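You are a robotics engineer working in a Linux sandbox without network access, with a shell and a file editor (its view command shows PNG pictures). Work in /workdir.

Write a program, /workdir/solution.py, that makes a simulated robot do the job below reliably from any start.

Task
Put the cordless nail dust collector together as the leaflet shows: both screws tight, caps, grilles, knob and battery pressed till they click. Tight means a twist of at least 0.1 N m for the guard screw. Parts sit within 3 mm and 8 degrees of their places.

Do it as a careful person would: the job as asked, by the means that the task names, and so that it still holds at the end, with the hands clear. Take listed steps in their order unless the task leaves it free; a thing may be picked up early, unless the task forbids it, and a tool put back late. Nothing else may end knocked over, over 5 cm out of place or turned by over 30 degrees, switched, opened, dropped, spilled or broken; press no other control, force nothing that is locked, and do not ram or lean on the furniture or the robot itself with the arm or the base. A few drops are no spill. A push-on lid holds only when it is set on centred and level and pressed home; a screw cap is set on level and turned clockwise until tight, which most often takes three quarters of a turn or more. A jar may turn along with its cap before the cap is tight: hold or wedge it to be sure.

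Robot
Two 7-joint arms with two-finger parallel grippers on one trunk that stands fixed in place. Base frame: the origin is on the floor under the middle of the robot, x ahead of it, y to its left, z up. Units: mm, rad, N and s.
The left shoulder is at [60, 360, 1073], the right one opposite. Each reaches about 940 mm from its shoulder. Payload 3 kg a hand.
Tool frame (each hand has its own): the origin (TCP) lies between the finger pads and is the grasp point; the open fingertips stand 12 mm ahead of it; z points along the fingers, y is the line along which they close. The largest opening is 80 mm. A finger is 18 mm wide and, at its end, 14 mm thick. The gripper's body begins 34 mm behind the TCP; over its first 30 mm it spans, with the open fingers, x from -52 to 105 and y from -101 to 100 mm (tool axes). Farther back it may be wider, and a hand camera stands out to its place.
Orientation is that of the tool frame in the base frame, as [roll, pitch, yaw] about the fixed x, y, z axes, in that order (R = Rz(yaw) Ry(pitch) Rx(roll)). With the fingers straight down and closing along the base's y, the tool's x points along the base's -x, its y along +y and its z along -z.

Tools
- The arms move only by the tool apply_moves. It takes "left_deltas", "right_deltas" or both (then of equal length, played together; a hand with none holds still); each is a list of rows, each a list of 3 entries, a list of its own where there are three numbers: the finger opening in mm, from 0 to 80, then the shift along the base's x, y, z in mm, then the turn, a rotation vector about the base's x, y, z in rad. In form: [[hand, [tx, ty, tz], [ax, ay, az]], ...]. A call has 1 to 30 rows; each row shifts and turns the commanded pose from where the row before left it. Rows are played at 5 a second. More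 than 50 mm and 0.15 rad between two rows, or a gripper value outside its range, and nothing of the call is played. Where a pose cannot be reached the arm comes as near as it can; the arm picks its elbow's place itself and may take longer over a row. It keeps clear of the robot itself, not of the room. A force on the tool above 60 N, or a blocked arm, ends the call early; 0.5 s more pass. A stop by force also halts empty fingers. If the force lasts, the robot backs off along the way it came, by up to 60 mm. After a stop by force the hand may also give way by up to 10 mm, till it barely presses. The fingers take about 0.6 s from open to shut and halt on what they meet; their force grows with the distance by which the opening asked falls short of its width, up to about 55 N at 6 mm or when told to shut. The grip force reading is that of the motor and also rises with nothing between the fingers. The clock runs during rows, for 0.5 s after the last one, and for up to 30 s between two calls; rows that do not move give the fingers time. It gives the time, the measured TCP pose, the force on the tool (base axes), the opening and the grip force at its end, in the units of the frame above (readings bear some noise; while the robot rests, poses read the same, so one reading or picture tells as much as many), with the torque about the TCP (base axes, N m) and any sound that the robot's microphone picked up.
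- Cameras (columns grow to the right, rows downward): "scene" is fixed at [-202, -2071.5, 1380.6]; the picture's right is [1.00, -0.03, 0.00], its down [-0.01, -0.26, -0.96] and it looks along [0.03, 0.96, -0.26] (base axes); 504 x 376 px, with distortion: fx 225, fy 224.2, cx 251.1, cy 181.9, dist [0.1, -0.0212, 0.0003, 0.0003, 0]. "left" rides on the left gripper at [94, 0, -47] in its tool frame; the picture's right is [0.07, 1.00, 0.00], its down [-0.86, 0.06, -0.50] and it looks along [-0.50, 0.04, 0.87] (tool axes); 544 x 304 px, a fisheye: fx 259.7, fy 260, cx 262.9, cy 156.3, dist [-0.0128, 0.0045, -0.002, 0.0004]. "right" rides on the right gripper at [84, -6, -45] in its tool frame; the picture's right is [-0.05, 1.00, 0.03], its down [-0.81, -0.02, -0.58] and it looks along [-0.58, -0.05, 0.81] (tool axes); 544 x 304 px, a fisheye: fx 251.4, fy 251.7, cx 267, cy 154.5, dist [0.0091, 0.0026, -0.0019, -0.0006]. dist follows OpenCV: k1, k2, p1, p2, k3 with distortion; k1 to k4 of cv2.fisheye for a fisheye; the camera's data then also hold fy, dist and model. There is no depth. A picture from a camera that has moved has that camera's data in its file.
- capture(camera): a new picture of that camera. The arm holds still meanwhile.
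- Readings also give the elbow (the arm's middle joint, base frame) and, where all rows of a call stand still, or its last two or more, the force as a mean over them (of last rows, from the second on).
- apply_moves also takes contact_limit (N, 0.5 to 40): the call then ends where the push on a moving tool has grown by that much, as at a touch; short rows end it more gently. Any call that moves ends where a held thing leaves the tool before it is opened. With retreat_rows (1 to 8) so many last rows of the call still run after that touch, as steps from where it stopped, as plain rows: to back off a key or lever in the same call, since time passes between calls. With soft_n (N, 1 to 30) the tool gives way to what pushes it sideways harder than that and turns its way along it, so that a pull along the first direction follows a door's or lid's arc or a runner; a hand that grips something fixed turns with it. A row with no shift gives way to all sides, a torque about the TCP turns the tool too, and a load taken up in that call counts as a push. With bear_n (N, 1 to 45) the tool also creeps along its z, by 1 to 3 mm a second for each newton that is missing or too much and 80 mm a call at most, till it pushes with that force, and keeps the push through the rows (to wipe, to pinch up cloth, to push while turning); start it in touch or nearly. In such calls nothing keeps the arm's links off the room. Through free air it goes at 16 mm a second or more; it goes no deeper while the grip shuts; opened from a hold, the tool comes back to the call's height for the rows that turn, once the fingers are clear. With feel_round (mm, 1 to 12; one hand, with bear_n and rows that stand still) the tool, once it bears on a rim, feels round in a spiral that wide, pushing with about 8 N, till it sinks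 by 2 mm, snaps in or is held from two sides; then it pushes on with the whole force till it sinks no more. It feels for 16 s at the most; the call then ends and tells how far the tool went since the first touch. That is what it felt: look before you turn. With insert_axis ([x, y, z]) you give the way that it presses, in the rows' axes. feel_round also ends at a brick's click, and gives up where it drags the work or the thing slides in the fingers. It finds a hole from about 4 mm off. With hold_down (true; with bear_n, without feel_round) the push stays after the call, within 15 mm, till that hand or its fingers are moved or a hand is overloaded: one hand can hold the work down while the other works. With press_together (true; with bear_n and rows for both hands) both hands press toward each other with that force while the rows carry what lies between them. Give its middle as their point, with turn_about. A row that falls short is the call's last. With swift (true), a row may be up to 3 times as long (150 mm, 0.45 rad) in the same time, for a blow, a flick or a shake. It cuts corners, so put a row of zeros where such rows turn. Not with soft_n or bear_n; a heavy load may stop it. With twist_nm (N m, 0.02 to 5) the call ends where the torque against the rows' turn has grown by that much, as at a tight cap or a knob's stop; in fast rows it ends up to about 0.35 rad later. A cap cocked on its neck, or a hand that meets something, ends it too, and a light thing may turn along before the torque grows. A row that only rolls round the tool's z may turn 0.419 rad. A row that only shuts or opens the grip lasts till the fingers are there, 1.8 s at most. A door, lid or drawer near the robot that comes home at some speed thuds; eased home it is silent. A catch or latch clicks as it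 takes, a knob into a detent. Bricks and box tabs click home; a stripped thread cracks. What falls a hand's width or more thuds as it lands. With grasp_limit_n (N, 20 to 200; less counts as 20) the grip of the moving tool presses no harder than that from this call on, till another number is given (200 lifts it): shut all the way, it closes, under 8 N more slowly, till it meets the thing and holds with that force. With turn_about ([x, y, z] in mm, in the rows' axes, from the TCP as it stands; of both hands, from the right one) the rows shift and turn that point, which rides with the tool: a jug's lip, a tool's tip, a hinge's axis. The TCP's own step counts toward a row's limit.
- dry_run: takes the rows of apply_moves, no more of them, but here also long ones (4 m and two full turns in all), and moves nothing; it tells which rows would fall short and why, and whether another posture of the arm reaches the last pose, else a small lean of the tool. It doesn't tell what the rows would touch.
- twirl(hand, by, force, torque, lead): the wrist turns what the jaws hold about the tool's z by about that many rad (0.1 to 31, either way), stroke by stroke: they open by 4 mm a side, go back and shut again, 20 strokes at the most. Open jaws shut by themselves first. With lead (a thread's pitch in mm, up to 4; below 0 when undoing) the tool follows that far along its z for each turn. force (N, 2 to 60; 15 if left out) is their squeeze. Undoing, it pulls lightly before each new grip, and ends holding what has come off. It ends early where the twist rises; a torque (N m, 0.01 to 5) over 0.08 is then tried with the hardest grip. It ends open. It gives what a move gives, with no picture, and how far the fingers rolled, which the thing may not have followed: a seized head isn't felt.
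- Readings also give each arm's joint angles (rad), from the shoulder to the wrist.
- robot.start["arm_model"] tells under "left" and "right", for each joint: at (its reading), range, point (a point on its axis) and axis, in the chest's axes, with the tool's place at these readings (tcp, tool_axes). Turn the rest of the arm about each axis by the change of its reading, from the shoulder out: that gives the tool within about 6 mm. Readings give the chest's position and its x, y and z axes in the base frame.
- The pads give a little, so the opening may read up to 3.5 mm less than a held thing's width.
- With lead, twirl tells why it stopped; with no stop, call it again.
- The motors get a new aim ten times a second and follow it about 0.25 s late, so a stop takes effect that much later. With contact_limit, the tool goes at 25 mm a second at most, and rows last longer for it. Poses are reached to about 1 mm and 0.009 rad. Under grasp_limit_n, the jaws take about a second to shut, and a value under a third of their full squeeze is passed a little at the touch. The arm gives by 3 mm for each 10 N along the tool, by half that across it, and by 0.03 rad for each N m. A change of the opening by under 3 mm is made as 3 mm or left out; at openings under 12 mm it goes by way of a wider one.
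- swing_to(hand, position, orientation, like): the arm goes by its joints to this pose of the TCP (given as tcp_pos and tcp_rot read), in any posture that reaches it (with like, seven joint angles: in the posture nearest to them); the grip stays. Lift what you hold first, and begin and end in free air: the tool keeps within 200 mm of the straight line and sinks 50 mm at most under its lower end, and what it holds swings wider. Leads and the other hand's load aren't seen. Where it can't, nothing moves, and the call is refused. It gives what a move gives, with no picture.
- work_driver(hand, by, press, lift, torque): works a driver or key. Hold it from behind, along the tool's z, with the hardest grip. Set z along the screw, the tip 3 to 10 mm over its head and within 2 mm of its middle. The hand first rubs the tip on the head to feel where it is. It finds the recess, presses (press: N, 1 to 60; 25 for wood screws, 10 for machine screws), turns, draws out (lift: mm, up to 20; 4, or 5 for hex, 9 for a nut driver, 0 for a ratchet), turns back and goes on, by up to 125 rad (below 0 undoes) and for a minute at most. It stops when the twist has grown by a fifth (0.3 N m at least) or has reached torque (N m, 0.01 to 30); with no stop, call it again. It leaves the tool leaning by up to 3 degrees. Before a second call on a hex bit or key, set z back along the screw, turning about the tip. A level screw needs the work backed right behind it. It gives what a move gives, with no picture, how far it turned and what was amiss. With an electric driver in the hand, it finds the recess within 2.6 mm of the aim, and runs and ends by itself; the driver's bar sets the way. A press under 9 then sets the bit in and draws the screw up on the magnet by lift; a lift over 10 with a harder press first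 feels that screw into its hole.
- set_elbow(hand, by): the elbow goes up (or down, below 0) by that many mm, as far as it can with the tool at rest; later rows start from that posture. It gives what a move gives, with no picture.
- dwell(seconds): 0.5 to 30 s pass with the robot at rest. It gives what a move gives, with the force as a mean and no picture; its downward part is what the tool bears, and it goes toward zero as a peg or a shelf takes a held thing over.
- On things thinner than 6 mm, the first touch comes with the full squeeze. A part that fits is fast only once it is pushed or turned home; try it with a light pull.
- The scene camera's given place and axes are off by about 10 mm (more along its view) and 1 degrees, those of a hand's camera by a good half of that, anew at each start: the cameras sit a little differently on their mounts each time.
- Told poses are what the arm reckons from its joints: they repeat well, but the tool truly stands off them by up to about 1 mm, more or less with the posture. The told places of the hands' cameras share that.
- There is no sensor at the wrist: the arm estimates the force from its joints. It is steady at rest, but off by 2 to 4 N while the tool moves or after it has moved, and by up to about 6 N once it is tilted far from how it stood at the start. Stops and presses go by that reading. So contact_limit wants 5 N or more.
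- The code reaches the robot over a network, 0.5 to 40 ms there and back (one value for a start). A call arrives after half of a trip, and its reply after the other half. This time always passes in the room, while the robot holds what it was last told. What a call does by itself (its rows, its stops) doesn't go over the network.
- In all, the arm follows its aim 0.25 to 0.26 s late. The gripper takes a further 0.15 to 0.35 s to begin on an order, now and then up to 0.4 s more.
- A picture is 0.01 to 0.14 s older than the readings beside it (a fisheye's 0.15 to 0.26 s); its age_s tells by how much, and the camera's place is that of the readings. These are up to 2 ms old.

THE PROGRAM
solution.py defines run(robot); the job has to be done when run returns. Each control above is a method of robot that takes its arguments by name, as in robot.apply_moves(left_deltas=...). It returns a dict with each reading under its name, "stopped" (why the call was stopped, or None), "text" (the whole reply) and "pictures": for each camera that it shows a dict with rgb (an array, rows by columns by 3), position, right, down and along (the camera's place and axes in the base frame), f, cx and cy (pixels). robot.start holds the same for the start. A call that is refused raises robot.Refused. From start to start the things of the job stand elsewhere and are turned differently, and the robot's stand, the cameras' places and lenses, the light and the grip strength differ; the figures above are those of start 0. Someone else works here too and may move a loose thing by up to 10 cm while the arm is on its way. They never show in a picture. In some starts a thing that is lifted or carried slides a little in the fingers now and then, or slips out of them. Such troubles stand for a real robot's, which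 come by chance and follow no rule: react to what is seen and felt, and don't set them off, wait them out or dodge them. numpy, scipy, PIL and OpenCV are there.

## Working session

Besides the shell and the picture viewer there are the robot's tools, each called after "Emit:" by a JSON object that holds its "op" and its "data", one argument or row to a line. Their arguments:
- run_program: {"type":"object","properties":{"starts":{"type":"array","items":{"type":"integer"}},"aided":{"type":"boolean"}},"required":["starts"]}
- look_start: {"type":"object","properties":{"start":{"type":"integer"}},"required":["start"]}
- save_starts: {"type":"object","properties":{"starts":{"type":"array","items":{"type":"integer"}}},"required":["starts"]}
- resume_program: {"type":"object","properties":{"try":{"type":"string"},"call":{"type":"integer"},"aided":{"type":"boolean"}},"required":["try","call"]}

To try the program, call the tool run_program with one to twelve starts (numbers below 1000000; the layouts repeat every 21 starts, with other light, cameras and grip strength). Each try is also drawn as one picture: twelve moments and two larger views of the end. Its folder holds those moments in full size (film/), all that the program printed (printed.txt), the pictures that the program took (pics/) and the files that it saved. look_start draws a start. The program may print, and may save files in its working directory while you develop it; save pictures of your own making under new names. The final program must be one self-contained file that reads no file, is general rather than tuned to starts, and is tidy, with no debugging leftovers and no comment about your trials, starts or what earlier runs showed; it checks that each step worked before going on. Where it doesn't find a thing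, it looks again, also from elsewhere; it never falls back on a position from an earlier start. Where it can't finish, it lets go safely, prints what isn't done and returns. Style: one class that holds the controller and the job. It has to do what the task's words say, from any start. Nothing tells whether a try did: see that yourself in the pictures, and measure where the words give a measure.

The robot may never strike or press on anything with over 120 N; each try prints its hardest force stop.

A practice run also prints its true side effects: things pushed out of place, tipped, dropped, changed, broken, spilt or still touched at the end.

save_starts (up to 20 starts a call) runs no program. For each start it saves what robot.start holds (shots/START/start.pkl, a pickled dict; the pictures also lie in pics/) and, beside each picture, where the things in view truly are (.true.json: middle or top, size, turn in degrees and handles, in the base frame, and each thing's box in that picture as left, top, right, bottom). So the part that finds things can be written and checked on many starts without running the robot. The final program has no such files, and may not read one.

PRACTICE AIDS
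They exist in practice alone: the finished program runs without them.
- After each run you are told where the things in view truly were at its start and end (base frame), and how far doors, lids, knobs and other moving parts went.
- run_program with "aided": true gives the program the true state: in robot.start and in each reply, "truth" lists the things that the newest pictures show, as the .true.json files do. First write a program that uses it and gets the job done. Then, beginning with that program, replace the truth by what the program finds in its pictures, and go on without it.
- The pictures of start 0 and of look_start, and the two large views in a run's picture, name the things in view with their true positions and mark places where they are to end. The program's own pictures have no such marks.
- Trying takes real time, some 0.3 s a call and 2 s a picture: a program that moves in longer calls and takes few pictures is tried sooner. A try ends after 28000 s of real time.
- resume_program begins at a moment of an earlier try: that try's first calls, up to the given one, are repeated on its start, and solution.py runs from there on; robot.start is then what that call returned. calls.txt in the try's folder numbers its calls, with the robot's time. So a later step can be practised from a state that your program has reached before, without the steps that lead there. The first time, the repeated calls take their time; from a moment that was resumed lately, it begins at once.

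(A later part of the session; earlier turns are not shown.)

Emit:
{"op": "run_program", "data": {
  "starts": [0,1,2,3,4,5,6,7,8,9,10,18],
  "aided": true
}}

```text
start 0: the program ran to its end; ended at 48 s after 46 calls; force stops 0; side effects: dx board is still touched; picture: runs/016_start0/film.png
truly, at the start (base frame, mm): fan guard middle [845.0, 91.0, 743.0], turned -101.0 degrees; fan wheel middle [699.0, 218.0, 740.0], turned 81.0 degrees; filter cartridge middle [785.0, -404.0, 741.0], turned -28.0 degrees; fan wheel middle [740.0, 46.0, 740.0], turned 20.0 degrees; filter cartridge middle [693.0, -510.0, 741.0], turned 131.0 degrees; wrist rest middle [561.0, 174.0, 736.0], turned -99.0 degrees; hub cap middle [604.0, 52.0, 736.0], turned 11.0 degrees; filter grille middle [790.0, -662.0, 735.0], turned -99.0 degrees; hub cap middle [590.0, -63.0, 736.0], turned 50.0 degrees; guard screw middle [776.0, -599.0, 735.0], turned -29.0 degrees; filter grille middle [694.0, -634.0, 736.0], turned -125.0 degrees; speed knob middle [760.0, -548.0, 739.0], turned 26.0 degrees; battery pack middle [573.0, -247.0, 741.0], turned 74.0 degrees; cross screwdriver middle [589.0, -491.0, 746.0], turned -94.0 degrees; dust collector housing middle [730.0, -210.0, 757.0], turned -94.0 degrees; dust collector board middle [725.0, -210.0, 733.0], turned -94.0 degrees
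truly, at the end (base frame, mm): fan guard middle [846.0, 91.0, 743.0], turned -101.0 degrees; fan wheel middle [699.0, 218.0, 740.0], turned 81.0 degrees; filter cartridge middle [785.0, -404.0, 741.0], turned -28.0 degrees; fan wheel middle [740.0, 46.0, 740.0], turned 20.0 degrees; filter cartridge middle [693.0, -510.0, 741.0], turned 131.0 degrees; wrist rest middle [561.0, 174.0, 736.0], turned -99.0 degrees; hub cap middle [604.0, 52.0, 736.0], turned 11.0 degrees; guard screw middle [833.0, -326.0, 735.0], turned 128.0 degrees; filter grille middle [790.0, -662.0, 735.0], turned -99.0 degrees; hub cap middle [590.0, -63.0, 736.0], turned 50.0 degrees; guard screw middle [776.0, -599.0, 735.0], turned -29.0 degrees; filter grille middle [694.0, -634.0, 736.0], turned -125.0 degrees; speed knob middle [760.0, -548.0, 739.0], turned 26.0 degrees; battery pack middle [573.0, -247.0, 741.0], turned 74.0 degrees; cross screwdriver middle [589.0, -491.0, 746.0], turned -94.0 degrees; dust collector housing middle [730.0, -210.0, 757.0], turned -94.0 degrees

start 1: the program ran to its end; ended at 48 s after 47 calls; force stops 0; side effects: dx board is still touched; picture: runs/016_start1/film.png
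truly, at the start (base frame, mm): fan guard middle [860.0, 271.0, 750.0], turned -123.0 degrees; fan wheel middle [556.0, 253.0, 747.0], turned 111.0 degrees; filter cartridge middle [757.0, -220.0, 748.0], turned -153.0 degrees; fan wheel middle [683.0, 238.0, 747.0], turned -47.0 degrees; filter cartridge middle [855.0, -329.0, 748.0], turned -129.0 degrees; wrist rest middle [607.0, 134.0, 755.0], turned -14.0 degrees; hub cap middle [846.0, 79.0, 743.0], turned -95.0 degrees; guard screw middle [602.0, -141.0, 743.0], turned -53.0 degrees; filter grille middle [824.0, -488.0, 742.0], turned -156.0 degrees; hub cap middle [692.0, 327.0, 743.0], turned 121.0 degrees; guard screw middle [525.0, -63.0, 730.0], turned -62.0 degrees; filter grille middle [700.0, -453.0, 744.0], turned 2.0 degrees; speed knob middle [668.0, -312.0, 746.0], turned -41.0 degrees; battery pack middle [841.0, -163.0, 748.0], turned -99.0 degrees; dust collector housing middle [717.0, -41.0, 765.0], turned -89.0 degrees; dust collector board middle [712.0, -41.0, 740.0], turned -89.0 degrees
truly, at the end (base frame, mm): fan guard middle [860.0, 271.0, 750.0], turned -123.0 degrees; fan wheel middle [556.0, 253.0, 747.0], turned 111.0 degrees; filter cartridge middle [758.0, -220.0, 748.0], turned -153.0 degrees; fan wheel middle [683.0, 238.0, 747.0], turned -47.0 degrees; filter cartridge middle [856.0, -329.0, 748.0], turned -129.0 degrees; wrist rest middle [607.0, 134.0, 755.0], turned -14.0 degrees; hub cap middle [847.0, 79.0, 743.0], turned -95.0 degrees; guard screw middle [602.0, -142.0, 742.0], turned -93.0 degrees; filter grille middle [825.0, -488.0, 742.0], turned -156.0 degrees; guard screw middle [525.0, -63.0, 730.0], turned -62.0 degrees; filter grille middle [701.0,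 -453.0, 744.0], turned 2.0 degrees; speed knob middle [668.0, -312.0, 746.0], turned -41.0 degrees; battery pack middle [842.0, -163.0, 748.0], turned -98.0 degrees; cross screwdriver middle [601.0, -332.0, 754.0], turned -89.0 degrees; dust collector housing middle [717.0, -41.0, 765.0], turned -89.0 degrees; dust collector board middle [712.0, -41.0, 740.0], turned -89.0 degrees

start 2: the program ran to its end; ended at 45 s after 47 calls; force stops 0; side effects: dx board is still touched; picture: runs/016_start2/film.png
truly, at the start (base frame, mm): fan guard middle [912.0, 234.0, 745.0], turned 89.0 degrees; fan wheel middle [752.0, 214.0, 742.0], turned -79.0 degrees; filter cartridge middle [805.0, -314.0, 742.0], turned 156.0 degrees; fan wheel middle [593.0, 6.0, 742.0], turned -178.0 degrees; filter cartridge middle [790.0, -474.0, 742.0], turned 145.0 degrees; wrist rest middle [683.0, 131.0, 751.0], turned -172.0 degrees; hub cap middle [564.0, -121.0, 726.0], turned -45.0 degrees; guard screw middle [870.0, -424.0, 737.0], turned -136.0 degrees; filter grille middle [835.0, -567.0, 738.0], turned 40.0 degrees; hub cap middle [847.0, 227.0, 738.0], turned -51.0 degrees; guard screw middle [648.0, -272.0, 737.0], turned -160.0 degrees; filter grille middle [662.0, -511.0, 738.0], turned 46.0 degrees; speed knob middle [570.0, -257.0, 741.0], turned -154.0 degrees; battery pack middle [709.0, -409.0, 756.0], turned 40.0 degrees; dust collector housing middle [747.0, -127.0, 759.0], turned -96.0 degrees; cross screwdriver middle [598.0, -403.0, 748.0], turned -96.0 degrees
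truly, at the end (base frame, mm): fan guard middle [912.0, 234.0, 745.0], turned 89.0 degrees; fan wheel middle [752.0, 214.0, 742.0], turned -79.0 degrees; filter cartridge middle [805.0, -314.0, 742.0], turned 156.0 degrees; fan wheel middle [593.0, 6.0, 742.0], turned -178.0 degrees; filter cartridge middle [790.0, -474.0, 742.0], turned 145.0 degrees; wrist rest middle [683.0, 131.0, 751.0], turned -172.0 degrees; hub cap middle [564.0, -121.0, 726.0], turned -45.0 degrees; guard screw middle [870.0, -424.0, 737.0], turned -136.0 degrees; filter grille middle [835.0, -567.0, 738.0], turned 40.0 degrees; hub cap middle [847.0, 227.0, 738.0], turned -51.0 degrees; filter grille middle [662.0, -511.0, 738.0], turned 46.0 degrees; speed knob middle [570.0, -257.0, 741.0], turned -154.0 degrees; battery pack middle [709.0, -409.0, 756.0], turned 40.0 degrees; cross screwdriver middle [598.0, -403.0, 748.0], turned -96.0 degrees; dust collector housing middle [747.0, -127.0, 759.0], turned -96.0 degrees; dust collector board middle [742.0, -126.0, 735.0], turned -96.0 degrees

start 3: the program ran to its end; ended at 46 s after 46 calls; force stops 0; side effects: dx board is still touched; picture: runs/016_start3/film.png
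truly, at the start (base frame, mm): fan guard middle [829.0, 135.0, 749.0], turned 89.0 degrees; fan wheel middle [708.0, 255.0, 746.0], turned -27.0 degrees; filter cartridge middle [816.0, -457.0, 747.0], turned -66.0 degrees; fan wheel middle [731.0, 170.0, 746.0], turned 7.0 degrees; filter cartridge middle [670.0, -454.0, 747.0], turned -174.0 degrees; wrist rest middle [623.0, 182.0, 756.0], turned 125.0 degrees; hub cap middle [582.0, 73.0, 742.0], turned -62.0 degrees; filter grille middle [888.0, -542.0, 743.0], turned -93.0 degrees; hub cap middle [635.0, -303.0, 742.0], turned -128.0 degrees; guard screw middle [584.0, -81.0, 742.0], turned -7.0 degrees; filter grille middle [808.0, -337.0, 743.0], turned -125.0 degrees; speed knob middle [583.0, -50.0, 745.0], turned -144.0 degrees; battery pack middle [588.0, -261.0, 747.0], turned 166.0 degrees; cross screwdriver middle [611.0, -434.0, 753.0], turned -90.0 degrees; dust collector housing middle [731.0, -144.0, 764.0], turned -90.0 degrees; dust collector board middle [726.0, -144.0, 739.0], turned -90.0 degrees
truly, at the end (base frame, mm): fan guard middle [829.0, 135.0, 749.0], turned 89.0 degrees; fan wheel middle [708.0, 255.0, 746.0], turned -27.0 degrees; filter cartridge middle [816.0, -457.0, 747.0], turned -66.0 degrees; fan wheel middle [731.0, 170.0, 746.0], turned 7.0 degrees; filter cartridge middle [670.0, -454.0, 747.0], turned -174.0 degrees; wrist rest middle [623.0, 182.0, 756.0], turned 125.0 degrees; hub cap middle [582.0, 74.0, 742.0], turned -62.0 degrees; filter grille middle [888.0, -542.0, 743.0], turned -93.0 degrees; hub cap middle [635.0, -303.0, 742.0], turned -128.0 degrees; guard screw middle [584.0, -82.0, 741.0], turned -47.0 degrees; filter grille middle [808.0, -337.0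, 743.0], turned -125.0 degrees; speed knob middle [583.0, -50.0, 745.0], turned -144.0 degrees; battery pack middle [588.0, -261.0, 747.0], turned 166.0 degrees; cross screwdriver middle [611.0, -434.0, 753.0], turned -90.0 degrees; dust collector housing middle [731.0, -144.0, 764.0], turned -90.0 degrees; dust collector board middle [726.0, -144.0, 739.0], turned -90.0 degrees

start 4: the program ran to its end; ended at 45 s after 46 calls; force stops 0; side effects: dx board is still touched; picture: runs/016_start4/film.png
truly, at the start (base frame, mm): fan guard middle [859.0, 193.0, 751.0], turned -69.0 degrees; fan wheel middle [659.0, 290.0, 748.0], turned 146.0 degrees; filter cartridge middle [841.0, -332.0, 749.0], turned 27.0 degrees; fan wheel middle [577.0, 27.0, 748.0], turned -9.0 degrees; filter cartridge middle [821.0, -425.0, 749.0], turned 81.0 degrees; wrist rest middle [583.0, 198.0, 756.0], turned 80.0 degrees; hub cap middle [575.0, -86.0, 744.0], turned -113.0 degrees; guard screw middle [676.0, -453.0, 744.0], turned -76.0 degrees; filter grille middle [839.0, -522.0, 745.0], turned 163.0 degrees; hub cap middle [728.0, 240.0, 744.0], turned 120.0 degrees; guard screw middle [674.0, -416.0, 744.0], turned -62.0 degrees; filter grille middle [647.0, -557.0, 745.0], turned 18.0 degrees; speed knob middle [882.0, -39.0, 747.0], turned 137.0 degrees; battery pack middle [726.0, -435.0, 749.0], turned -102.0 degrees; dust collector housing middle [733.0, -132.0, 766.0], turned -92.0 degrees; dust collector board middle [728.0, -132.0, 741.0], turned -92.0 degrees
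truly, at the end (base frame, mm): fan guard middle [859.0, 193.0, 751.0], turned -69.0 degrees; filter cartridge middle [841.0, -332.0, 749.0], turned 27.0 degrees; fan wheel middle [577.0, 27.0, 748.0], turned -9.0 degrees; filter cartridge middle [821.0, -425.0, 749.0], turned 81.0 degrees; wrist rest middle [583.0, 198.0, 756.0], turned 80.0 degrees; hub cap middle [575.0, -86.0, 744.0], turned -113.0 degrees; guard screw middle [677.0, -453.0, 744.0], turned -36.0 degrees; filter grille middle [839.0, -522.0, 745.0], turned 163.0 degrees; guard screw middle [675.0, -416.0, 744.0], turned -22.0 degrees; filter grille middle [647.0, -557.0, 745.0], turned 18.0 degrees; speed knob middle [882.0, -39.0, 747.0], turned 137.0 degrees; battery pack middle [726.0, -435.0, 749.0], turned -102.0 degrees; cross screwdriver middle [603.0, -418.0, 755.0], turned -92.0 degrees; dust collector housing middle [733.0, -132.0, 766.0], turned -92.0 degrees; dust collector board middle [728.0, -132.0, 741.0], turned -92.0 degrees; dust collector leaflet middle [1017.0, -205.0, 860.0], turned -93.0 degrees

start 5: the program ran to its end; ended at 47 s after 47 calls; force stops 0; side effects: dx board is still touched; picture: runs/016_start5/film.png
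truly, at the start (base frame, mm): fan guard middle [858.0, 258.0, 752.0], turned -177.0 degrees; fan wheel middle [678.0, 312.0, 749.0], turned -41.0 degrees; filter cartridge middle [851.0, -279.0, 750.0], turned -143.0 degrees; fan wheel middle [721.0, 169.0, 749.0], turned -64.0 degrees; filter cartridge middle [884.0, -379.0, 750.0], turned -143.0 degrees; wrist rest middle [609.0, 205.0, 759.0], turned 128.0 degrees; hub cap middle [781.0, 90.0, 745.0], turned 175.0 degrees; filter grille middle [902.0, -491.0, 746.0], turned 89.0 degrees; hub cap middle [550.0, 219.0, 745.0], turned -138.0 degrees; filter grille middle [775.0, -459.0, 746.0], turned -37.0 degrees; speed knob middle [614.0, -189.0, 748.0], turned 161.0 degrees; battery pack middle [772.0, -341.0, 750.0], turned 138.0 degrees; cross screwdriver middle [651.0, -381.0, 756.0], turned -85.0 degrees; dust collector housing middle [745.0, -82.0, 767.0], turned -85.0 degrees; dust collector board middle [740.0, -82.0, 742.0], turned -85.0 degrees
truly, at the end (base frame, mm): fan guard middle [858.0, 259.0, 752.0], turned -177.0 degrees; fan wheel middle [679.0, 312.0, 749.0], turned -41.0 degrees; filter cartridge middle [851.0, -279.0, 750.0], turned -143.0 degrees; fan wheel middle [721.0, 169.0, 749.0], turned -64.0 degrees; filter cartridge middle [885.0, -379.0, 750.0], turned -143.0 degrees; wrist rest middle [609.0, 205.0, 759.0], turned 128.0 degrees; hub cap middle [781.0, 90.0, 745.0], turned 175.0 degrees; guard screw middle [816.0, -222.0, 744.0], turned 134.0 degrees; filter grille middle [902.0, -491.0, 746.0], turned 89.0 degrees; hub cap middle [550.0, 219.0, 745.0], turned -138.0 degrees; guard screw middle [872.0, -116.0, 745.0], turned 39.0 degrees; filter grille middle [775.0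, -459.0, 746.0], turned -37.0 degrees; speed knob middle [614.0, -189.0, 748.0], turned 161.0 degrees; battery pack middle [772.0, -341.0, 750.0], turned 138.0 degrees; cross screwdriver middle [651.0, -381.0, 756.0], turned -85.0 degrees; dust collector housing middle [745.0, -82.0, 767.0], turned -85.0 degrees

start 6: the program ran to its end; ended at 47 s after 46 calls; force stops 0; side effects: dx board is still touched; picture: runs/016_start6/film.png
truly, at the start (base frame, mm): fan guard middle [797.0, 142.0, 752.0], turned 85.0 degrees; fan wheel middle [717.0, 307.0, 749.0], turned 20.0 degrees; filter cartridge middle [808.0, -310.0, 750.0], turned -176.0 degrees; fan wheel middle [561.0, 3.0, 749.0], turned -66.0 degrees; filter cartridge middle [787.0, -422.0, 750.0], turned -79.0 degrees; wrist rest middle [563.0, 181.0, 757.0], turned 94.0 degrees; filter grille middle [817.0, -501.0, 746.0], turned -96.0 degrees; hub cap middle [577.0, -184.0, 745.0], turned -154.0 degrees; guard screw middle [743.0, -513.0, 744.0], turned -2.0 degrees; filter grille middle [698.0, -564.0, 746.0], turned 49.0 degrees; speed knob middle [720.0, -316.0, 748.0], turned 159.0 degrees; battery pack middle [786.0, -565.0, 750.0], turned 164.0 degrees; cross screwdriver middle [587.0, -417.0, 756.0], turned -91.0 degrees; dust collector housing middle [714.0, -130.0, 767.0], turned -91.0 degrees; dust collector board middle [709.0, -130.0, 742.0], turned -91.0 degrees
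truly, at the end (base frame, mm): fan guard middle [797.0, 142.0, 752.0], turned 85.0 degrees; filter cartridge middle [808.0, -310.0, 750.0], turned -176.0 degrees; fan wheel middle [561.0, 3.0, 749.0], turned -66.0 degrees; filter cartridge middle [788.0, -422.0, 750.0], turned -79.0 degrees; wrist rest middle [563.0, 182.0, 757.0], turned 94.0 degrees; guard screw middle [870.0, -46.0, 744.0], turned -15.0 degrees; filter grille middle [817.0, -501.0, 746.0], turned -96.0 degrees; hub cap middle [577.0, -184.0, 745.0], turned -154.0 degrees; filter grille middle [698.0, -564.0, 746.0], turned 49.0 degrees; speed knob middle [721.0, -316.0, 748.0], turned 159.0 degrees; battery pack middle [786.0, -565.0, 750.0], turned 164.0 degrees; cross screwdriver middle [588.0, -417.0, 756.0], turned -91.0 degrees; dust collector housing middle [714.0, -130.0, 767.0], turned -91.0 degrees; dust collector board middle [709.0, -130.0, 742.0], turned -91.0 degrees; practice hand board middle [734.0, -131.0, 404.0], turned -91.0 degrees; dust collector leaflet middle [1006.0, -45.0, 861.0], turned -93.0 degrees

start 7: the program ran to its end; ended at 46 s after 47 calls; force stops 0; side effects: dx board is still touched; picture: runs/016_start7/film.png
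truly, at the start (base frame, mm): fan guard middle [829.0, 283.0, 742.0], turned 128.0 degrees; fan wheel middle [688.0, 317.0, 739.0], turned -173.0 degrees; filter cartridge middle [838.0, -253.0, 740.0], turned -109.0 degrees; fan wheel middle [707.0, 224.0, 739.0], turned 7.0 degrees; filter cartridge middle [812.0, -385.0, 740.0], turned -34.0 degrees; wrist rest middle [549.0, 248.0, 741.0], turned 101.0 degrees; hub cap middle [599.0, -27.0, 735.0], turned -106.0 degrees; guard screw middle [588.0, -90.0, 734.0], turned 50.0 degrees; filter grille middle [813.0, -481.0, 735.0], turned -85.0 degrees; hub cap middle [702.0, 88.0, 735.0], turned 120.0 degrees; filter grille middle [692.0, -457.0, 735.0], turned -8.0 degrees; speed knob middle [641.0, -392.0, 738.0], turned 106.0 degrees; battery pack middle [584.0, -210.0, 740.0], turned -180.0 degrees; cross screwdriver middle [602.0, -369.0, 745.0], turned -90.0 degrees; dust collector housing middle [723.0, -80.0, 756.0], turned -90.0 degrees; dust collector board middle [718.0, -80.0, 732.0], turned -90.0 degrees
truly, at the end (base frame, mm): fan guard middle [829.0, 283.0, 742.0], turned 128.0 degrees; filter cartridge middle [838.0, -253.0, 740.0], turned -109.0 degrees; fan wheel middle [707.0, 224.0, 739.0], turned 7.0 degrees; filter cartridge middle [812.0, -385.0, 740.0], turned -34.0 degrees; wrist rest middle [549.0, 248.0, 741.0], turned 101.0 degrees; hub cap middle [599.0, -27.0, 735.0], turned -106.0 degrees; guard screw middle [588.0, -90.0, 734.0], turned 50.0 degrees; filter grille middle [813.0, -481.0, 735.0], turned -85.0 degrees; hub cap middle [702.0, 88.0, 735.0], turned 120.0 degrees; guard screw middle [849.0, -126.0, 734.0], turned 53.0 degrees; filter grille middle [692.0, -457.0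, 735.0], turned -8.0 degrees; speed knob middle [641.0, -392.0, 738.0], turned 106.0 degrees; battery pack middle [584.0, -210.0, 740.0], turned -180.0 degrees; cross screwdriver middle [602.0, -369.0, 745.0], turned -90.0 degrees; dust collector housing middle [723.0, -79.0, 756.0], turned -90.0 degrees; dust collector board middle [718.0, -79.0, 732.0], turned -90.0 degrees

start 8: the program ran to its end; ended at 48 s after 47 calls; force stops 0; side effects: dx board is still touched; picture: runs/016_start8/film.png
truly, at the start (base frame, mm): fan guard middle [826.0, 236.0, 745.0], turned 95.0 degrees; fan wheel middle [723.0, 353.0, 742.0], turned -59.0 degrees; filter cartridge middle [780.0, -247.0, 743.0], turned 6.0 degrees; fan wheel middle [682.0, 198.0, 742.0], turned 34.0 degrees; filter cartridge middle [910.0, -347.0, 739.0], turned 8.0 degrees; wrist rest middle [611.0, 241.0, 751.0], turned 91.0 degrees; hub cap middle [791.0, 86.0, 738.0], turned -168.0 degrees; guard screw middle [672.0, -345.0, 737.0], turned -158.0 degrees; filter grille middle [873.0, -478.0, 738.0], turned -146.0 degrees; hub cap middle [660.0, 274.0, 738.0], turned 22.0 degrees; guard screw middle [702.0, -377.0, 737.0], turned -43.0 degrees; filter grille middle [730.0, -501.0, 738.0], turned -170.0 degrees; battery pack middle [784.0, -357.0, 743.0], turned -84.0 degrees; dust collector housing middle [729.0, -67.0, 759.0], turned -89.0 degrees; cross screwdriver middle [616.0, -359.0, 748.0], turned -89.0 degrees; dust collector board middle [724.0, -67.0, 735.0], turned -89.0 degrees
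truly, at the end (base frame, mm): fan guard middle [825.0, 235.0, 745.0], turned 95.0 degrees; filter cartridge middle [779.0, -248.0, 743.0], turned 6.0 degrees; fan wheel middle [681.0, 198.0, 742.0], turned 34.0 degrees; filter cartridge middle [909.0, -347.0, 738.0], turned 8.0 degrees; wrist rest middle [611.0, 241.0, 751.0], turned 91.0 degrees; hub cap middle [791.0, 86.0, 738.0], turned -168.0 degrees; guard screw middle [671.0, -345.0, 737.0], turned -158.0 degrees; filter grille middle [871.0, -478.0, 738.0], turned -147.0 degrees; hub cap middle [660.0, 274.0, 738.0], turned 22.0 degrees; guard screw middle [701.0, -377.0, 737.0], turned -43.0 degrees; filter grille middle [728.0, -501.0, 738.0], turned -170.0 degrees; speed knob middle [844.0, -59.0, 741.0], turned -6.0 degrees; battery pack middle [783.0, -357.0, 743.0], turned -84.0 degrees; cross screwdriver middle [615.0, -359.0, 748.0], turned -89.0 degrees; dust collector housing middle [728.0, -67.0, 759.0], turned -89.0 degrees; dust collector board middle [723.0, -67.0, 735.0], turned -89.0 degrees

start 9: the program ran to its end; ended at 45 s after 47 calls; force stops 0; side effects: dx board is still touched; picture: runs/016_start9/film.png
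truly, at the start (base frame, mm): fan guard middle [807.0, 122.0, 743.0], turned -90.0 degrees; fan wheel middle [703.0, 270.0, 740.0], turned 74.0 degrees; filter cartridge middle [859.0, -461.0, 741.0], turned 149.0 degrees; fan wheel middle [691.0, 91.0, 740.0], turned 136.0 degrees; filter cartridge middle [733.0, -447.0, 741.0], turned -17.0 degrees; wrist rest middle [569.0, 173.0, 747.0], turned 71.0 degrees; hub cap middle [646.0, 43.0, 736.0], turned 74.0 degrees; filter grille middle [820.0, -599.0, 737.0], turned 34.0 degrees; hub cap middle [592.0, 37.0, 736.0], turned 137.0 degrees; guard screw middle [683.0, -453.0, 735.0], turned -56.0 degrees; filter grille middle [714.0, -605.0, 736.0], turned 126.0 degrees; speed knob middle [596.0, -138.0, 739.0], turned -24.0 degrees; battery pack middle [586.0, -262.0, 741.0], turned 177.0 degrees; cross screwdriver middle [597.0, -449.0, 747.0], turned -91.0 degrees; dust collector housing middle [719.0, -161.0, 758.0], turned -91.0 degrees; dust collector board middle [714.0, -161.0, 733.0], turned -91.0 degrees
truly, at the end (base frame, mm): fan guard middle [807.0, 122.0, 743.0], turned -90.0 degrees; filter cartridge middle [859.0, -461.0, 741.0], turned 149.0 degrees; fan wheel middle [691.0, 91.0, 740.0], turned 136.0 degrees; filter cartridge middle [733.0, -447.0, 741.0], turned -17.0 degrees; wrist rest middle [569.0, 173.0, 747.0], turned 71.0 degrees; hub cap middle [646.0, 43.0, 736.0], turned 74.0 degrees; guard screw middle [783.0, -340.0, 735.0], turned 160.0 degrees; filter grille middle [820.0, -599.0, 737.0], turned 34.0 degrees; hub cap middle [592.0, 37.0, 736.0], turned 137.0 degrees; guard screw middle [683.0, -453.0, 735.0], turned -56.0 degrees; filter grille middle [714.0, -606.0, 736.0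], turned 126.0 degrees; speed knob middle [596.0, -138.0, 739.0], turned -24.0 degrees; battery pack middle [586.0, -262.0, 741.0], turned 176.0 degrees; cross screwdriver middle [596.0, -449.0, 747.0], turned -91.0 degrees; dust collector housing middle [719.0, -161.0, 758.0], turned -91.0 degrees; dust collector board middle [714.0, -161.0, 733.0], turned -91.0 degrees

start 10: the program ran to its end; ended at 48 s after 46 calls; force stops 0; side effects: dx board is still touched; picture: runs/016_start10/film.png
truly, at the start (base frame, mm): fan guard middle [864.0, 234.0, 748.0], turned -2.0 degrees; fan wheel middle [589.0, 34.0, 745.0], turned -23.0 degrees; filter cartridge middle [838.0, -265.0, 745.0], turned -94.0 degrees; fan wheel middle [567.0, 305.0, 745.0], turned 55.0 degrees; filter cartridge middle [689.0, -484.0, 745.0], turned -94.0 degrees; wrist rest middle [691.0, 294.0, 753.0], turned 52.0 degrees; hub cap middle [617.0, 124.0, 741.0], turned 72.0 degrees; filter grille middle [871.0, -483.0, 741.0], turned 105.0 degrees; hub cap middle [767.0, 87.0, 741.0], turned -16.0 degrees; guard screw middle [599.0, -121.0, 740.0], turned -99.0 degrees; filter grille middle [581.0, -184.0, 741.0], turned -81.0 degrees; speed knob middle [740.0, -288.0, 744.0], turned 114.0 degrees; battery pack middle [691.0, -383.0, 746.0], turned 0.0 degrees; cross screwdriver middle [633.0, -382.0, 751.0], turned -88.0 degrees; dust collector housing middle [744.0, -89.0, 762.0], turned -88.0 degrees; dust collector board middle [739.0, -89.0, 738.0], turned -88.0 degrees
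truly, at the end (base frame, mm): fan guard middle [864.0, 234.0, 748.0], turned -2.0 degrees; fan wheel middle [589.0, 34.0, 745.0], turned -23.0 degrees; filter cartridge middle [839.0, -265.0, 745.0], turned -94.0 degrees; filter cartridge middle [690.0, -484.0, 745.0], turned -94.0 degrees; wrist rest middle [691.0, 294.0, 753.0], turned 52.0 degrees; hub cap middle [617.0, 124.0, 741.0], turned 72.0 degrees; guard screw middle [772.0, -235.0, 740.0], turned 51.0 degrees; filter grille middle [871.0, -483.0, 741.0], turned 105.0 degrees; hub cap middle [767.0, 87.0, 741.0], turned -16.0 degrees; guard screw middle [599.0, -121.0, 740.0], turned -99.0 degrees; filter grille middle [581.0, -184.0, 741.0], turned -81.0 degrees; speed knob middle [761.0, -374.0, 744.0], turned 111.0 degrees; battery pack middle [691.0, -383.0, 746.0], turned 0.0 degrees; cross screwdriver middle [633.0, -382.0, 751.0], turned -88.0 degrees; dust collector housing middle [744.0, -89.0, 762.0], turned -88.0 degrees; dust collector board middle [739.0, -89.0, 738.0], turned -88.0 degrees

start 18: the program ran to its end; ended at 46 s after 46 calls; force stops 0; side effects: dx board is still touched; picture: runs/016_start18/film.png
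truly, at the start (base frame, mm): fan guard middle [839.0, 240.0, 739.0], turned 74.0 degrees; fan wheel middle [715.0, 333.0, 736.0], turned 141.0 degrees; filter cartridge middle [792.0, -238.0, 737.0], turned 113.0 degrees; fan wheel middle [564.0, 14.0, 736.0], turned 104.0 degrees; filter cartridge middle [787.0, -325.0, 737.0], turned 88.0 degrees; wrist rest middle [632.0, 262.0, 746.0], turned 86.0 degrees; hub cap middle [593.0, -107.0, 732.0], turned 128.0 degrees; filter grille middle [810.0, -431.0, 733.0], turned -13.0 degrees; hub cap middle [584.0, 313.0, 732.0], turned 154.0 degrees; filter grille middle [647.0, -455.0, 733.0], turned 10.0 degrees; speed knob middle [650.0, -343.0, 735.0], turned 99.0 degrees; battery pack middle [721.0, -377.0, 737.0], turned -76.0 degrees; cross screwdriver middle [579.0, -336.0, 743.0], turned -94.0 degrees; dust collector housing middle [720.0, -55.0, 754.0], turned -94.0 degrees; dust collector board middle [715.0, -55.0, 729.0], turned -94.0 degrees
truly, at the end (base frame, mm): fan guard middle [839.0, 241.0, 739.0], turned 74.0 degrees; fan wheel middle [715.0, 333.0, 736.0], turned 141.0 degrees; filter cartridge middle [792.0, -238.0, 737.0], turned 113.0 degrees; fan wheel middle [564.0, 14.0, 736.0], turned 104.0 degrees; filter cartridge middle [786.0, -325.0, 737.0], turned 88.0 degrees; wrist rest middle [632.0, 262.0, 746.0], turned 86.0 degrees; hub cap middle [593.0, -107.0, 732.0], turned 128.0 degrees; filter grille middle [810.0, -431.0, 733.0], turned -13.0 degrees; filter grille middle [647.0, -455.0, 733.0], turned 10.0 degrees; speed knob middle [650.0, -343.0, 735.0], turned 99.0 degrees; battery pack middle [721.0, -377.0, 737.0], turned -76.0 degrees; cross screwdriver middle [579.0,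 -335.0, 743.0], turned -94.0 degrees; dust collector housing middle [719.0, -55.0, 754.0], turned -94.0 degrees; dust collector board middle [715.0, -55.0, 729.0], turned -94.0 degrees; practice hand stand middle [744.0, -57.0, 407.0], turned -94.0 degrees; practice hand board middle [739.0, -56.0, 391.0], turned -94.0 degrees
```

```bash
cd /workdir; cp solution.py dev/collect1.py; for d in runs/016_*; do echo $d $(ls -l --time-style=full-iso $d/o_l.pkl | awk '{print substr($7,1,8)}') $(sed 's/left_mean force.*//; s/^down.*w [0-9.]* [0-9.]*//; s/^grip t [0-9.]* \[[0-9., -]*, /grip /' $d/log.txt | cut -c1-150 | sed 's/\(\.[0-9]\)[0-9]*/\1/g' | tr '\n' ';'); done
```

```text
runs/016_start0 15:17:08 real 39.6 sim 31.7; ;grip 753.2] F [-6.8, 0.7, 0.4] M -0.0 w 23.8 55.4 ;753.2 7.5;753.2 11.8;753.1 14.9;753.1 21.6;753.0 22.6;753.0 30.2;752.9 31.7;752.8 37.0;752.8 41.7;752.8 45.1;752.8 49.6;real 87.5 sim 48.1;
runs/016_start1 15:17:49 real 46.4 sim 32.5; ;grip 759.0] F [-5.1, -1.9, 1.6] M -0.1 w 24.0 39.6 ;759.0 5.7;759.0 9.9;759.0 14.2;759.0 17.0;759.0 23.0;759.0 27.0;758.9 30.3;758.9 32.4;758.9 39.1;758.9 43.6;758.8 48.0;758.8 49.8;real 98.7 sim 47.8;
runs/016_start10 15:18:32 real 45.7 sim 32.7; ;grip 757.5] F [-1.5, 1.6, 1.5] M -0.0 w 24.0 36.9 ;757.4 5.5;757.4 10.1;757.4 13.9;757.4 18.5;757.4 22.8;757.4 27.4;757.4 31.7;757.4 35.6;757.4 39.4;757.4 43.7;757.4 48.4;real 94.7 sim 47.8;
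runs/016_start18 15:17:44 real 43.9 sim 31.0; ;grip 748.6] F [-1.7, 0.3, 1.2] M -0.0 w 24.0 37.7 ;748.5 3.6;748.5 8.5;748.5 14.4;748.5 19.2;748.5 23.6;748.5 27.9;748.5 32.7;748.5 35.8;748.4 41.4;748.4 45.8;748.4 50.2;real 98.0 sim 45.8;
runs/016_start2 15:17:06 real 38.3 sim 29.7; ;grip 755.2] F [2.1, -0.9, 1.0] M 0.2 w 23.8 34.5 ;755.2 3.4;755.2 7.7;755.2 13.8;755.2 18.2;755.2 22.6;755.2 25.4;755.2 31.3;755.2 33.6;755.1 40.2;755.1 42.9;755.0 47.7;755.0 51.8;real 81.6 sim 44.9;
runs/016_start3 15:18:27 real 46.1 sim 31.6; ;grip 758.8] F [1.5, 1.5, 1.9] M 0.5 w 23.8 39.9 ;758.8 4.6;758.8 8.8;758.7 15.3;758.7 19.4;758.7 24.0;758.7 26.2;758.7 31.0;758.7 36.5;758.7 40.7;758.7 43.8;758.7 48.8;real 97.0 sim 46.3;
runs/016_start4 15:18:31 real 42.6 sim 29.7; ;grip 760.8] F [0.4, 1.6, 2.0] M -0.2 w 23.8 46.1 ;760.8 7.3;760.8 11.3;760.8 15.9;760.8 18.8;760.8 22.7;760.8 27.5;760.7 32.5;760.7 34.2;760.5 43.0;760.4 40.4;760.3 49.2;real 88.5 sim 44.6;
runs/016_start5 15:17:50 real 44.0 sim 31.3; ;grip 762.0] F [-2.1, -0.7, 0.5] M 0.1 w 23.9 34.0 ;761.9 5.0;761.9 8.8;761.9 12.8;761.9 16.4;761.9 20.2;761.9 25.0;761.9 27.6;761.9 33.2;761.9 37.2;761.9 39.9;761.9 45.4;761.9 48.3;real 98.4 sim 47.0;
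runs/016_start6 15:18:34 real 45.5 sim 31.5; ;grip 761.5] F [-3.9, -0.5, 3.6] M 0.0 w 23.8 65.4 ;761.5 9.2;761.5 11.9;761.5 19.6;761.5 20.4;761.4 27.5;761.4 32.0;761.3 31.7;761.2 39.5;761.2 41.4;761.1 46.9;761.1 51.5;real 93.3 sim 46.6;
runs/016_start7 15:17:10 real 39.3 sim 30.3; ;grip 751.5] F [-2.3, 0.0, 1.7] M -0.1 w 24.0 42.7 ;751.5 6.9;751.5 10.9;751.5 15.4;751.5 19.9;751.5 24.7;751.5 27.7;751.5 29.2;751.4 34.8;751.4 39.5;751.4 42.3;751.4 47.7;751.4 51.5;real 95.4 sim 45.6;
runs/016_start8 15:17:08 real 39.5 sim 30.8; ;grip 753.7] F [0.8, -0.6, 2.2] M 0.4 w 23.9 67.4 ;753.7 4.7;753.7 7.3;753.7 13.6;753.7 15.8;753.6 21.9;753.6 25.1;753.5 31.0;753.4 33.5;753.3 34.8;753.1 41.3;752.9 45.5;752.7 51.7;real 95.9 sim 47.8;
runs/016_start9 15:17:51 real 44.4 sim 30.0; ;grip 752.7] F [1.4, 1.2, 1.9] M 0.7 w 23.9 62.3 ;752.7 3.8;752.6 10.8;752.6 11.4;752.5 16.1;752.5 24.0;752.4 24.5;752.4 32.9;752.3 33.0;752.3 36.8;752.2 43.4;752.2 44.4;752.2 49.8;real 99.9 sim 45.1;
```

```bash
cd /workdir; ls; ls dev runs; cat dev/base.py; cat dev/geo.py
```

```text
dev
pics
runs
shots
solution.py
start0
v
dev:
base.py
cmp.py
collect1.py
geo.py
lst.py
lst2.py
meas.py
mont.py
pk.py
t1.py
t2.py
t3.py

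runs:
003_start2
004_start2
006_start3
007_start3
007_start9
008_start18
009_start18
010_start18
011_start18
012_start18
013_start18
014_start18
015_start18
016_start0
016_start1
016_start10
016_start18
016_start2
016_start3
016_start4
016_start5
016_start6
016_start7
016_start8
016_start9
import numpy as np, cv2, time, pickle
from scipy.spatial.transform import Rotation as Rot
DOWN=np.diag([-1.,1.,-1.])
def rz(a): return Rot.from_rotvec([0,0,a]).as_matrix()
def ry(a): return Rot.from_rotvec([0,a,0]).as_matrix()
def rx(a): return Rot.from_rotvec([a,0,0]).as_matrix()
D=np.radians
class B:
    def __init__(s,robot):
        s.r=robot; s.last=robot.start; s.cmd={}; s.w={}
        for h in('left','right'):
            s.sync(h); s.w[h]=80.
        s.n=0
    def pose(s,h):
        return np.array(s.last[h+'_tcp_pos'],float),Rot.from_euler('xyz',s.last[h+'_tcp_rot']).as_matrix()
    def sync(s,h): s.cmd[h]=s.pose(h)
    def rows(s,h,p,R=None,w=None,step=45,astep=.14):
        p0,R0=s.cmd[h]
        p=p0 if p is None else np.array(p,float); R=R0 if R is None else R
        rv=Rot.from_matrix(R@R0.T).as_rotvec()
        n=int(max(1,np.ceil(np.linalg.norm(p-p0)/step),np.ceil(np.linalg.norm(rv)/astep)))
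        if w is not None: s.w[h]=w
        s.cmd[h]=(p,R)
        return [[float(s.w[h]),((p-p0)/n).tolist(),(rv/n).tolist()] for _ in range(n)]
    def go(s,h,p,R=None,w=None,step=45,astep=.14,still=0,**kw):
        rows=s.rows(h,p,R,w,step,astep)+[[float(s.w[h]),[0,0,0],[0,0,0]]]*still
        for i in range(0,len(rows),30):
            s.last=s.r.apply_moves(**{h+'_deltas':rows[i:i+30]},**kw)
            if s.last['stopped']:
                print('STOP',s.last['stopped']); s.sync(h); break
        return s.last
    def pic(s,h,name=None):
        o=s.r.capture(camera=h)
        p=o['pictures'][h]
        p=dict(p); p['tcp']=s.pose(h); p['truth']=o.get('truth'); p['hand']=h
        pickle.dump(p,open((name or 'p%02d'%s.n)+'.pkl','wb')); s.n+=1
        return o
STD=('time_s','left_tcp','right_tcp','left_ft','right_ft','left_mom','right_mom','left_wid','right_wid','left_grip','right_grip','left_joint','right_joint','left_elbow','right_elbow','chest','left joints allow','right joints allow')
class X(B):
    def __init__(s,robot):
        B.__init__(s,robot); s.f=open('log.txt','w'); s.T=list(robot.start.get('truth') or [])
    def log(s,*a): print(*a,file=s.f,flush=True)
    def rep(s,h,tag):
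        o=s.last
        s.log(tag,'t',o['time_s'],o[h+'_tcp_pos'],'F',o[h+'_ft_force'],'M',o[h+'_moment'][2],'w',o[h+'_width'],o[h+'_grip_force'],'|'.join(l for l in o['text'].split('\n') if not l.startswith(STD)))
    def go(s,h,p,R=None,w=None,step=45,astep=.14,still=0,tag=None,**kw):
        rows=s.rows(h,p,R,w,step,astep)+[[float(s.w[h]),[0,0,0],[0,0,0]]]*still
        for i in range(0,len(rows),30):
            s.last=s.r.apply_moves(**{h+'_deltas':rows[i:i+30]},**kw)
            if s.last['stopped'] or 'out of reach' in s.last['text'] or 'bear_n' in kw:
                s.sync(h); tag=tag or 'STOP'; break
        if tag: s.rep(h,tag)
        return s.last
    def truth(s,n,near=None):
        L=[t for t in s.T if n in t['name']]
        return min(L,key=lambda t:np.linalg.norm(np.array(t['centre'][:2])-near[:2])) if near is not None else L[0]
    def snap(s,h,name,n=None):
        o=s.pic(h,name)
        if n: s.log('  truth',[(t['centre'],t['yaw'],t['tilt'],t['foot_top_z']) for t in o['truth'] if n in t['name']])
        return o['truth']
    def over(s,h,p,R,z=860,w=None):
        q=s.cmd[h][0]
        if q[2]<z-1: s.go(h,[q[0],q[1],z])
        s.go(h,[p[0],p[1],z],R,w=w)
    def pick(s,h,p,R,w,lim=200):
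        p=np.array(p,float); s.over(h,p,R,w=w); s.go(h,p+[0,0,25]); s.go(h,p,contact_limit=8,tag='down')
        s.go(h,None,w=0,still=3,tag='grip',grasp_limit_n=lim); s.go(h,p+[0,0,40],step=15,tag='lift')
    def H(s):
        t=s.truth('housing'); c=np.array(t['centre']); c[2]=t['foot_top_z'][0]+42; R=rz(D(t['yaw']+90))
        return (lambda *p:c+R@np.array(p,float)),R
    def fine(s,h,p,R=None,tag=None):
        p=np.array(p,float); R=s.cmd[h][1] if R is None else R; e=[]
        s.go(h,p,R,still=1)
        for i in range(4):
            s.sync(h); e.append(np.round(s.cmd[h][0]-p,1).tolist()+[round(float(np.degrees(Rot.from_matrix(R@s.cmd[h][1].T).magnitude())),2)])
            if np.linalg.norm(s.cmd[h][0]-p)<.3 or i==3: break
            s.go(h,p,R)
        s.cmd[h]=(p,R)
        s.log(' fine',e)
        if tag: s.rep(h,tag)
import numpy as np, cv2, pickle, glob
from scipy.spatial.transform import Rotation as Rot
from scipy.optimize import least_squares
def T(R=np.eye(3),p=(0,0,0)):
    M=np.eye(4); M[:3,:3]=R; M[:3,3]=p; return M
def tw(v): return T(Rot.from_rotvec(v[3:6]).as_matrix(),v[:3])
def inv(M): return T(M[:3,:3].T,-M[:3,:3].T@M[:3,3])
def ap(M,P): return P@M[:3,:3].T+M[:3,3]
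class V:
    def __init__(s,f):
        p=pickle.load(open(f,'rb')); s.p=p; s.name=f
        s.rgb=p['rgb']; s.im=s.rgb.astype(np.float32)
        R=np.array([p['right'],p['down'],p['along']]).T
        s.told=T(Rot.from_matrix(R).as_matrix(),p['position']); s.cam=s.told
        s.tool=T(p['tcp'][1],p['tcp'][0])
    def proj(s,P,cam=None):
        Q=ap(inv(s.cam if cam is None else cam),P); p=s.p
        r=np.hypot(Q[...,0],Q[...,1])+1e-9; t=np.arctan2(r,Q[...,2]); k=p['dist']; t2=t*t
        d=t*(1+t2*(k[0]+t2*(k[1]+t2*(k[2]+t2*k[3]))))/r
        return np.stack([p['f']*d*Q[...,0]+p['cx'],p['fy']*d*Q[...,1]+p['cy']],-1)
    def ortho(s,M,xr,yr,res,z=0):
        xs=np.arange(xr[1],xr[0],-res); ys=np.arange(yr[1],yr[0],-res)
        X,Y=np.meshgrid(xs,ys,indexing='ij')
        uv=s.proj(ap(M,np.stack([X,Y,X*0+z],-1))).astype(np.float32)
        return cv2.remap(s.rgb,uv[...,0],uv[...,1],cv2.INTER_CUBIC)
def grid(im,xr,yr,res,step=10):
    im=im.copy(); o=im.copy()
    for x in range(int(np.ceil(xr[0]/step))*step,int(xr[1])+1,step):
        r=int(round((xr[1]-x)/res)); cv2.line(o,(0,r),(im.shape[1],r),(255,0,0) if x%50==0 else (0,255,255),1); cv2.putText(im,str(x),(0,r),0,.35,(255,255,0),1)
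    for y in range(int(np.ceil(yr[0]/step))*step,int(yr[1])+1,step):
        c=int(round((yr[1]-y)/res)); cv2.line(o,(c,0),(c,im.shape[0]),(255,0,0) if y%50==0 else (0,255,255),1); cv2.putText(im,str(y),(c,10),0,.35,(255,255,0),1)
    return cv2.addWeighted(im,.75,o,.25,0)
def show(im,f='/workdir/v/a.png'): cv2.imwrite(f,im[:,:,::-1])
```

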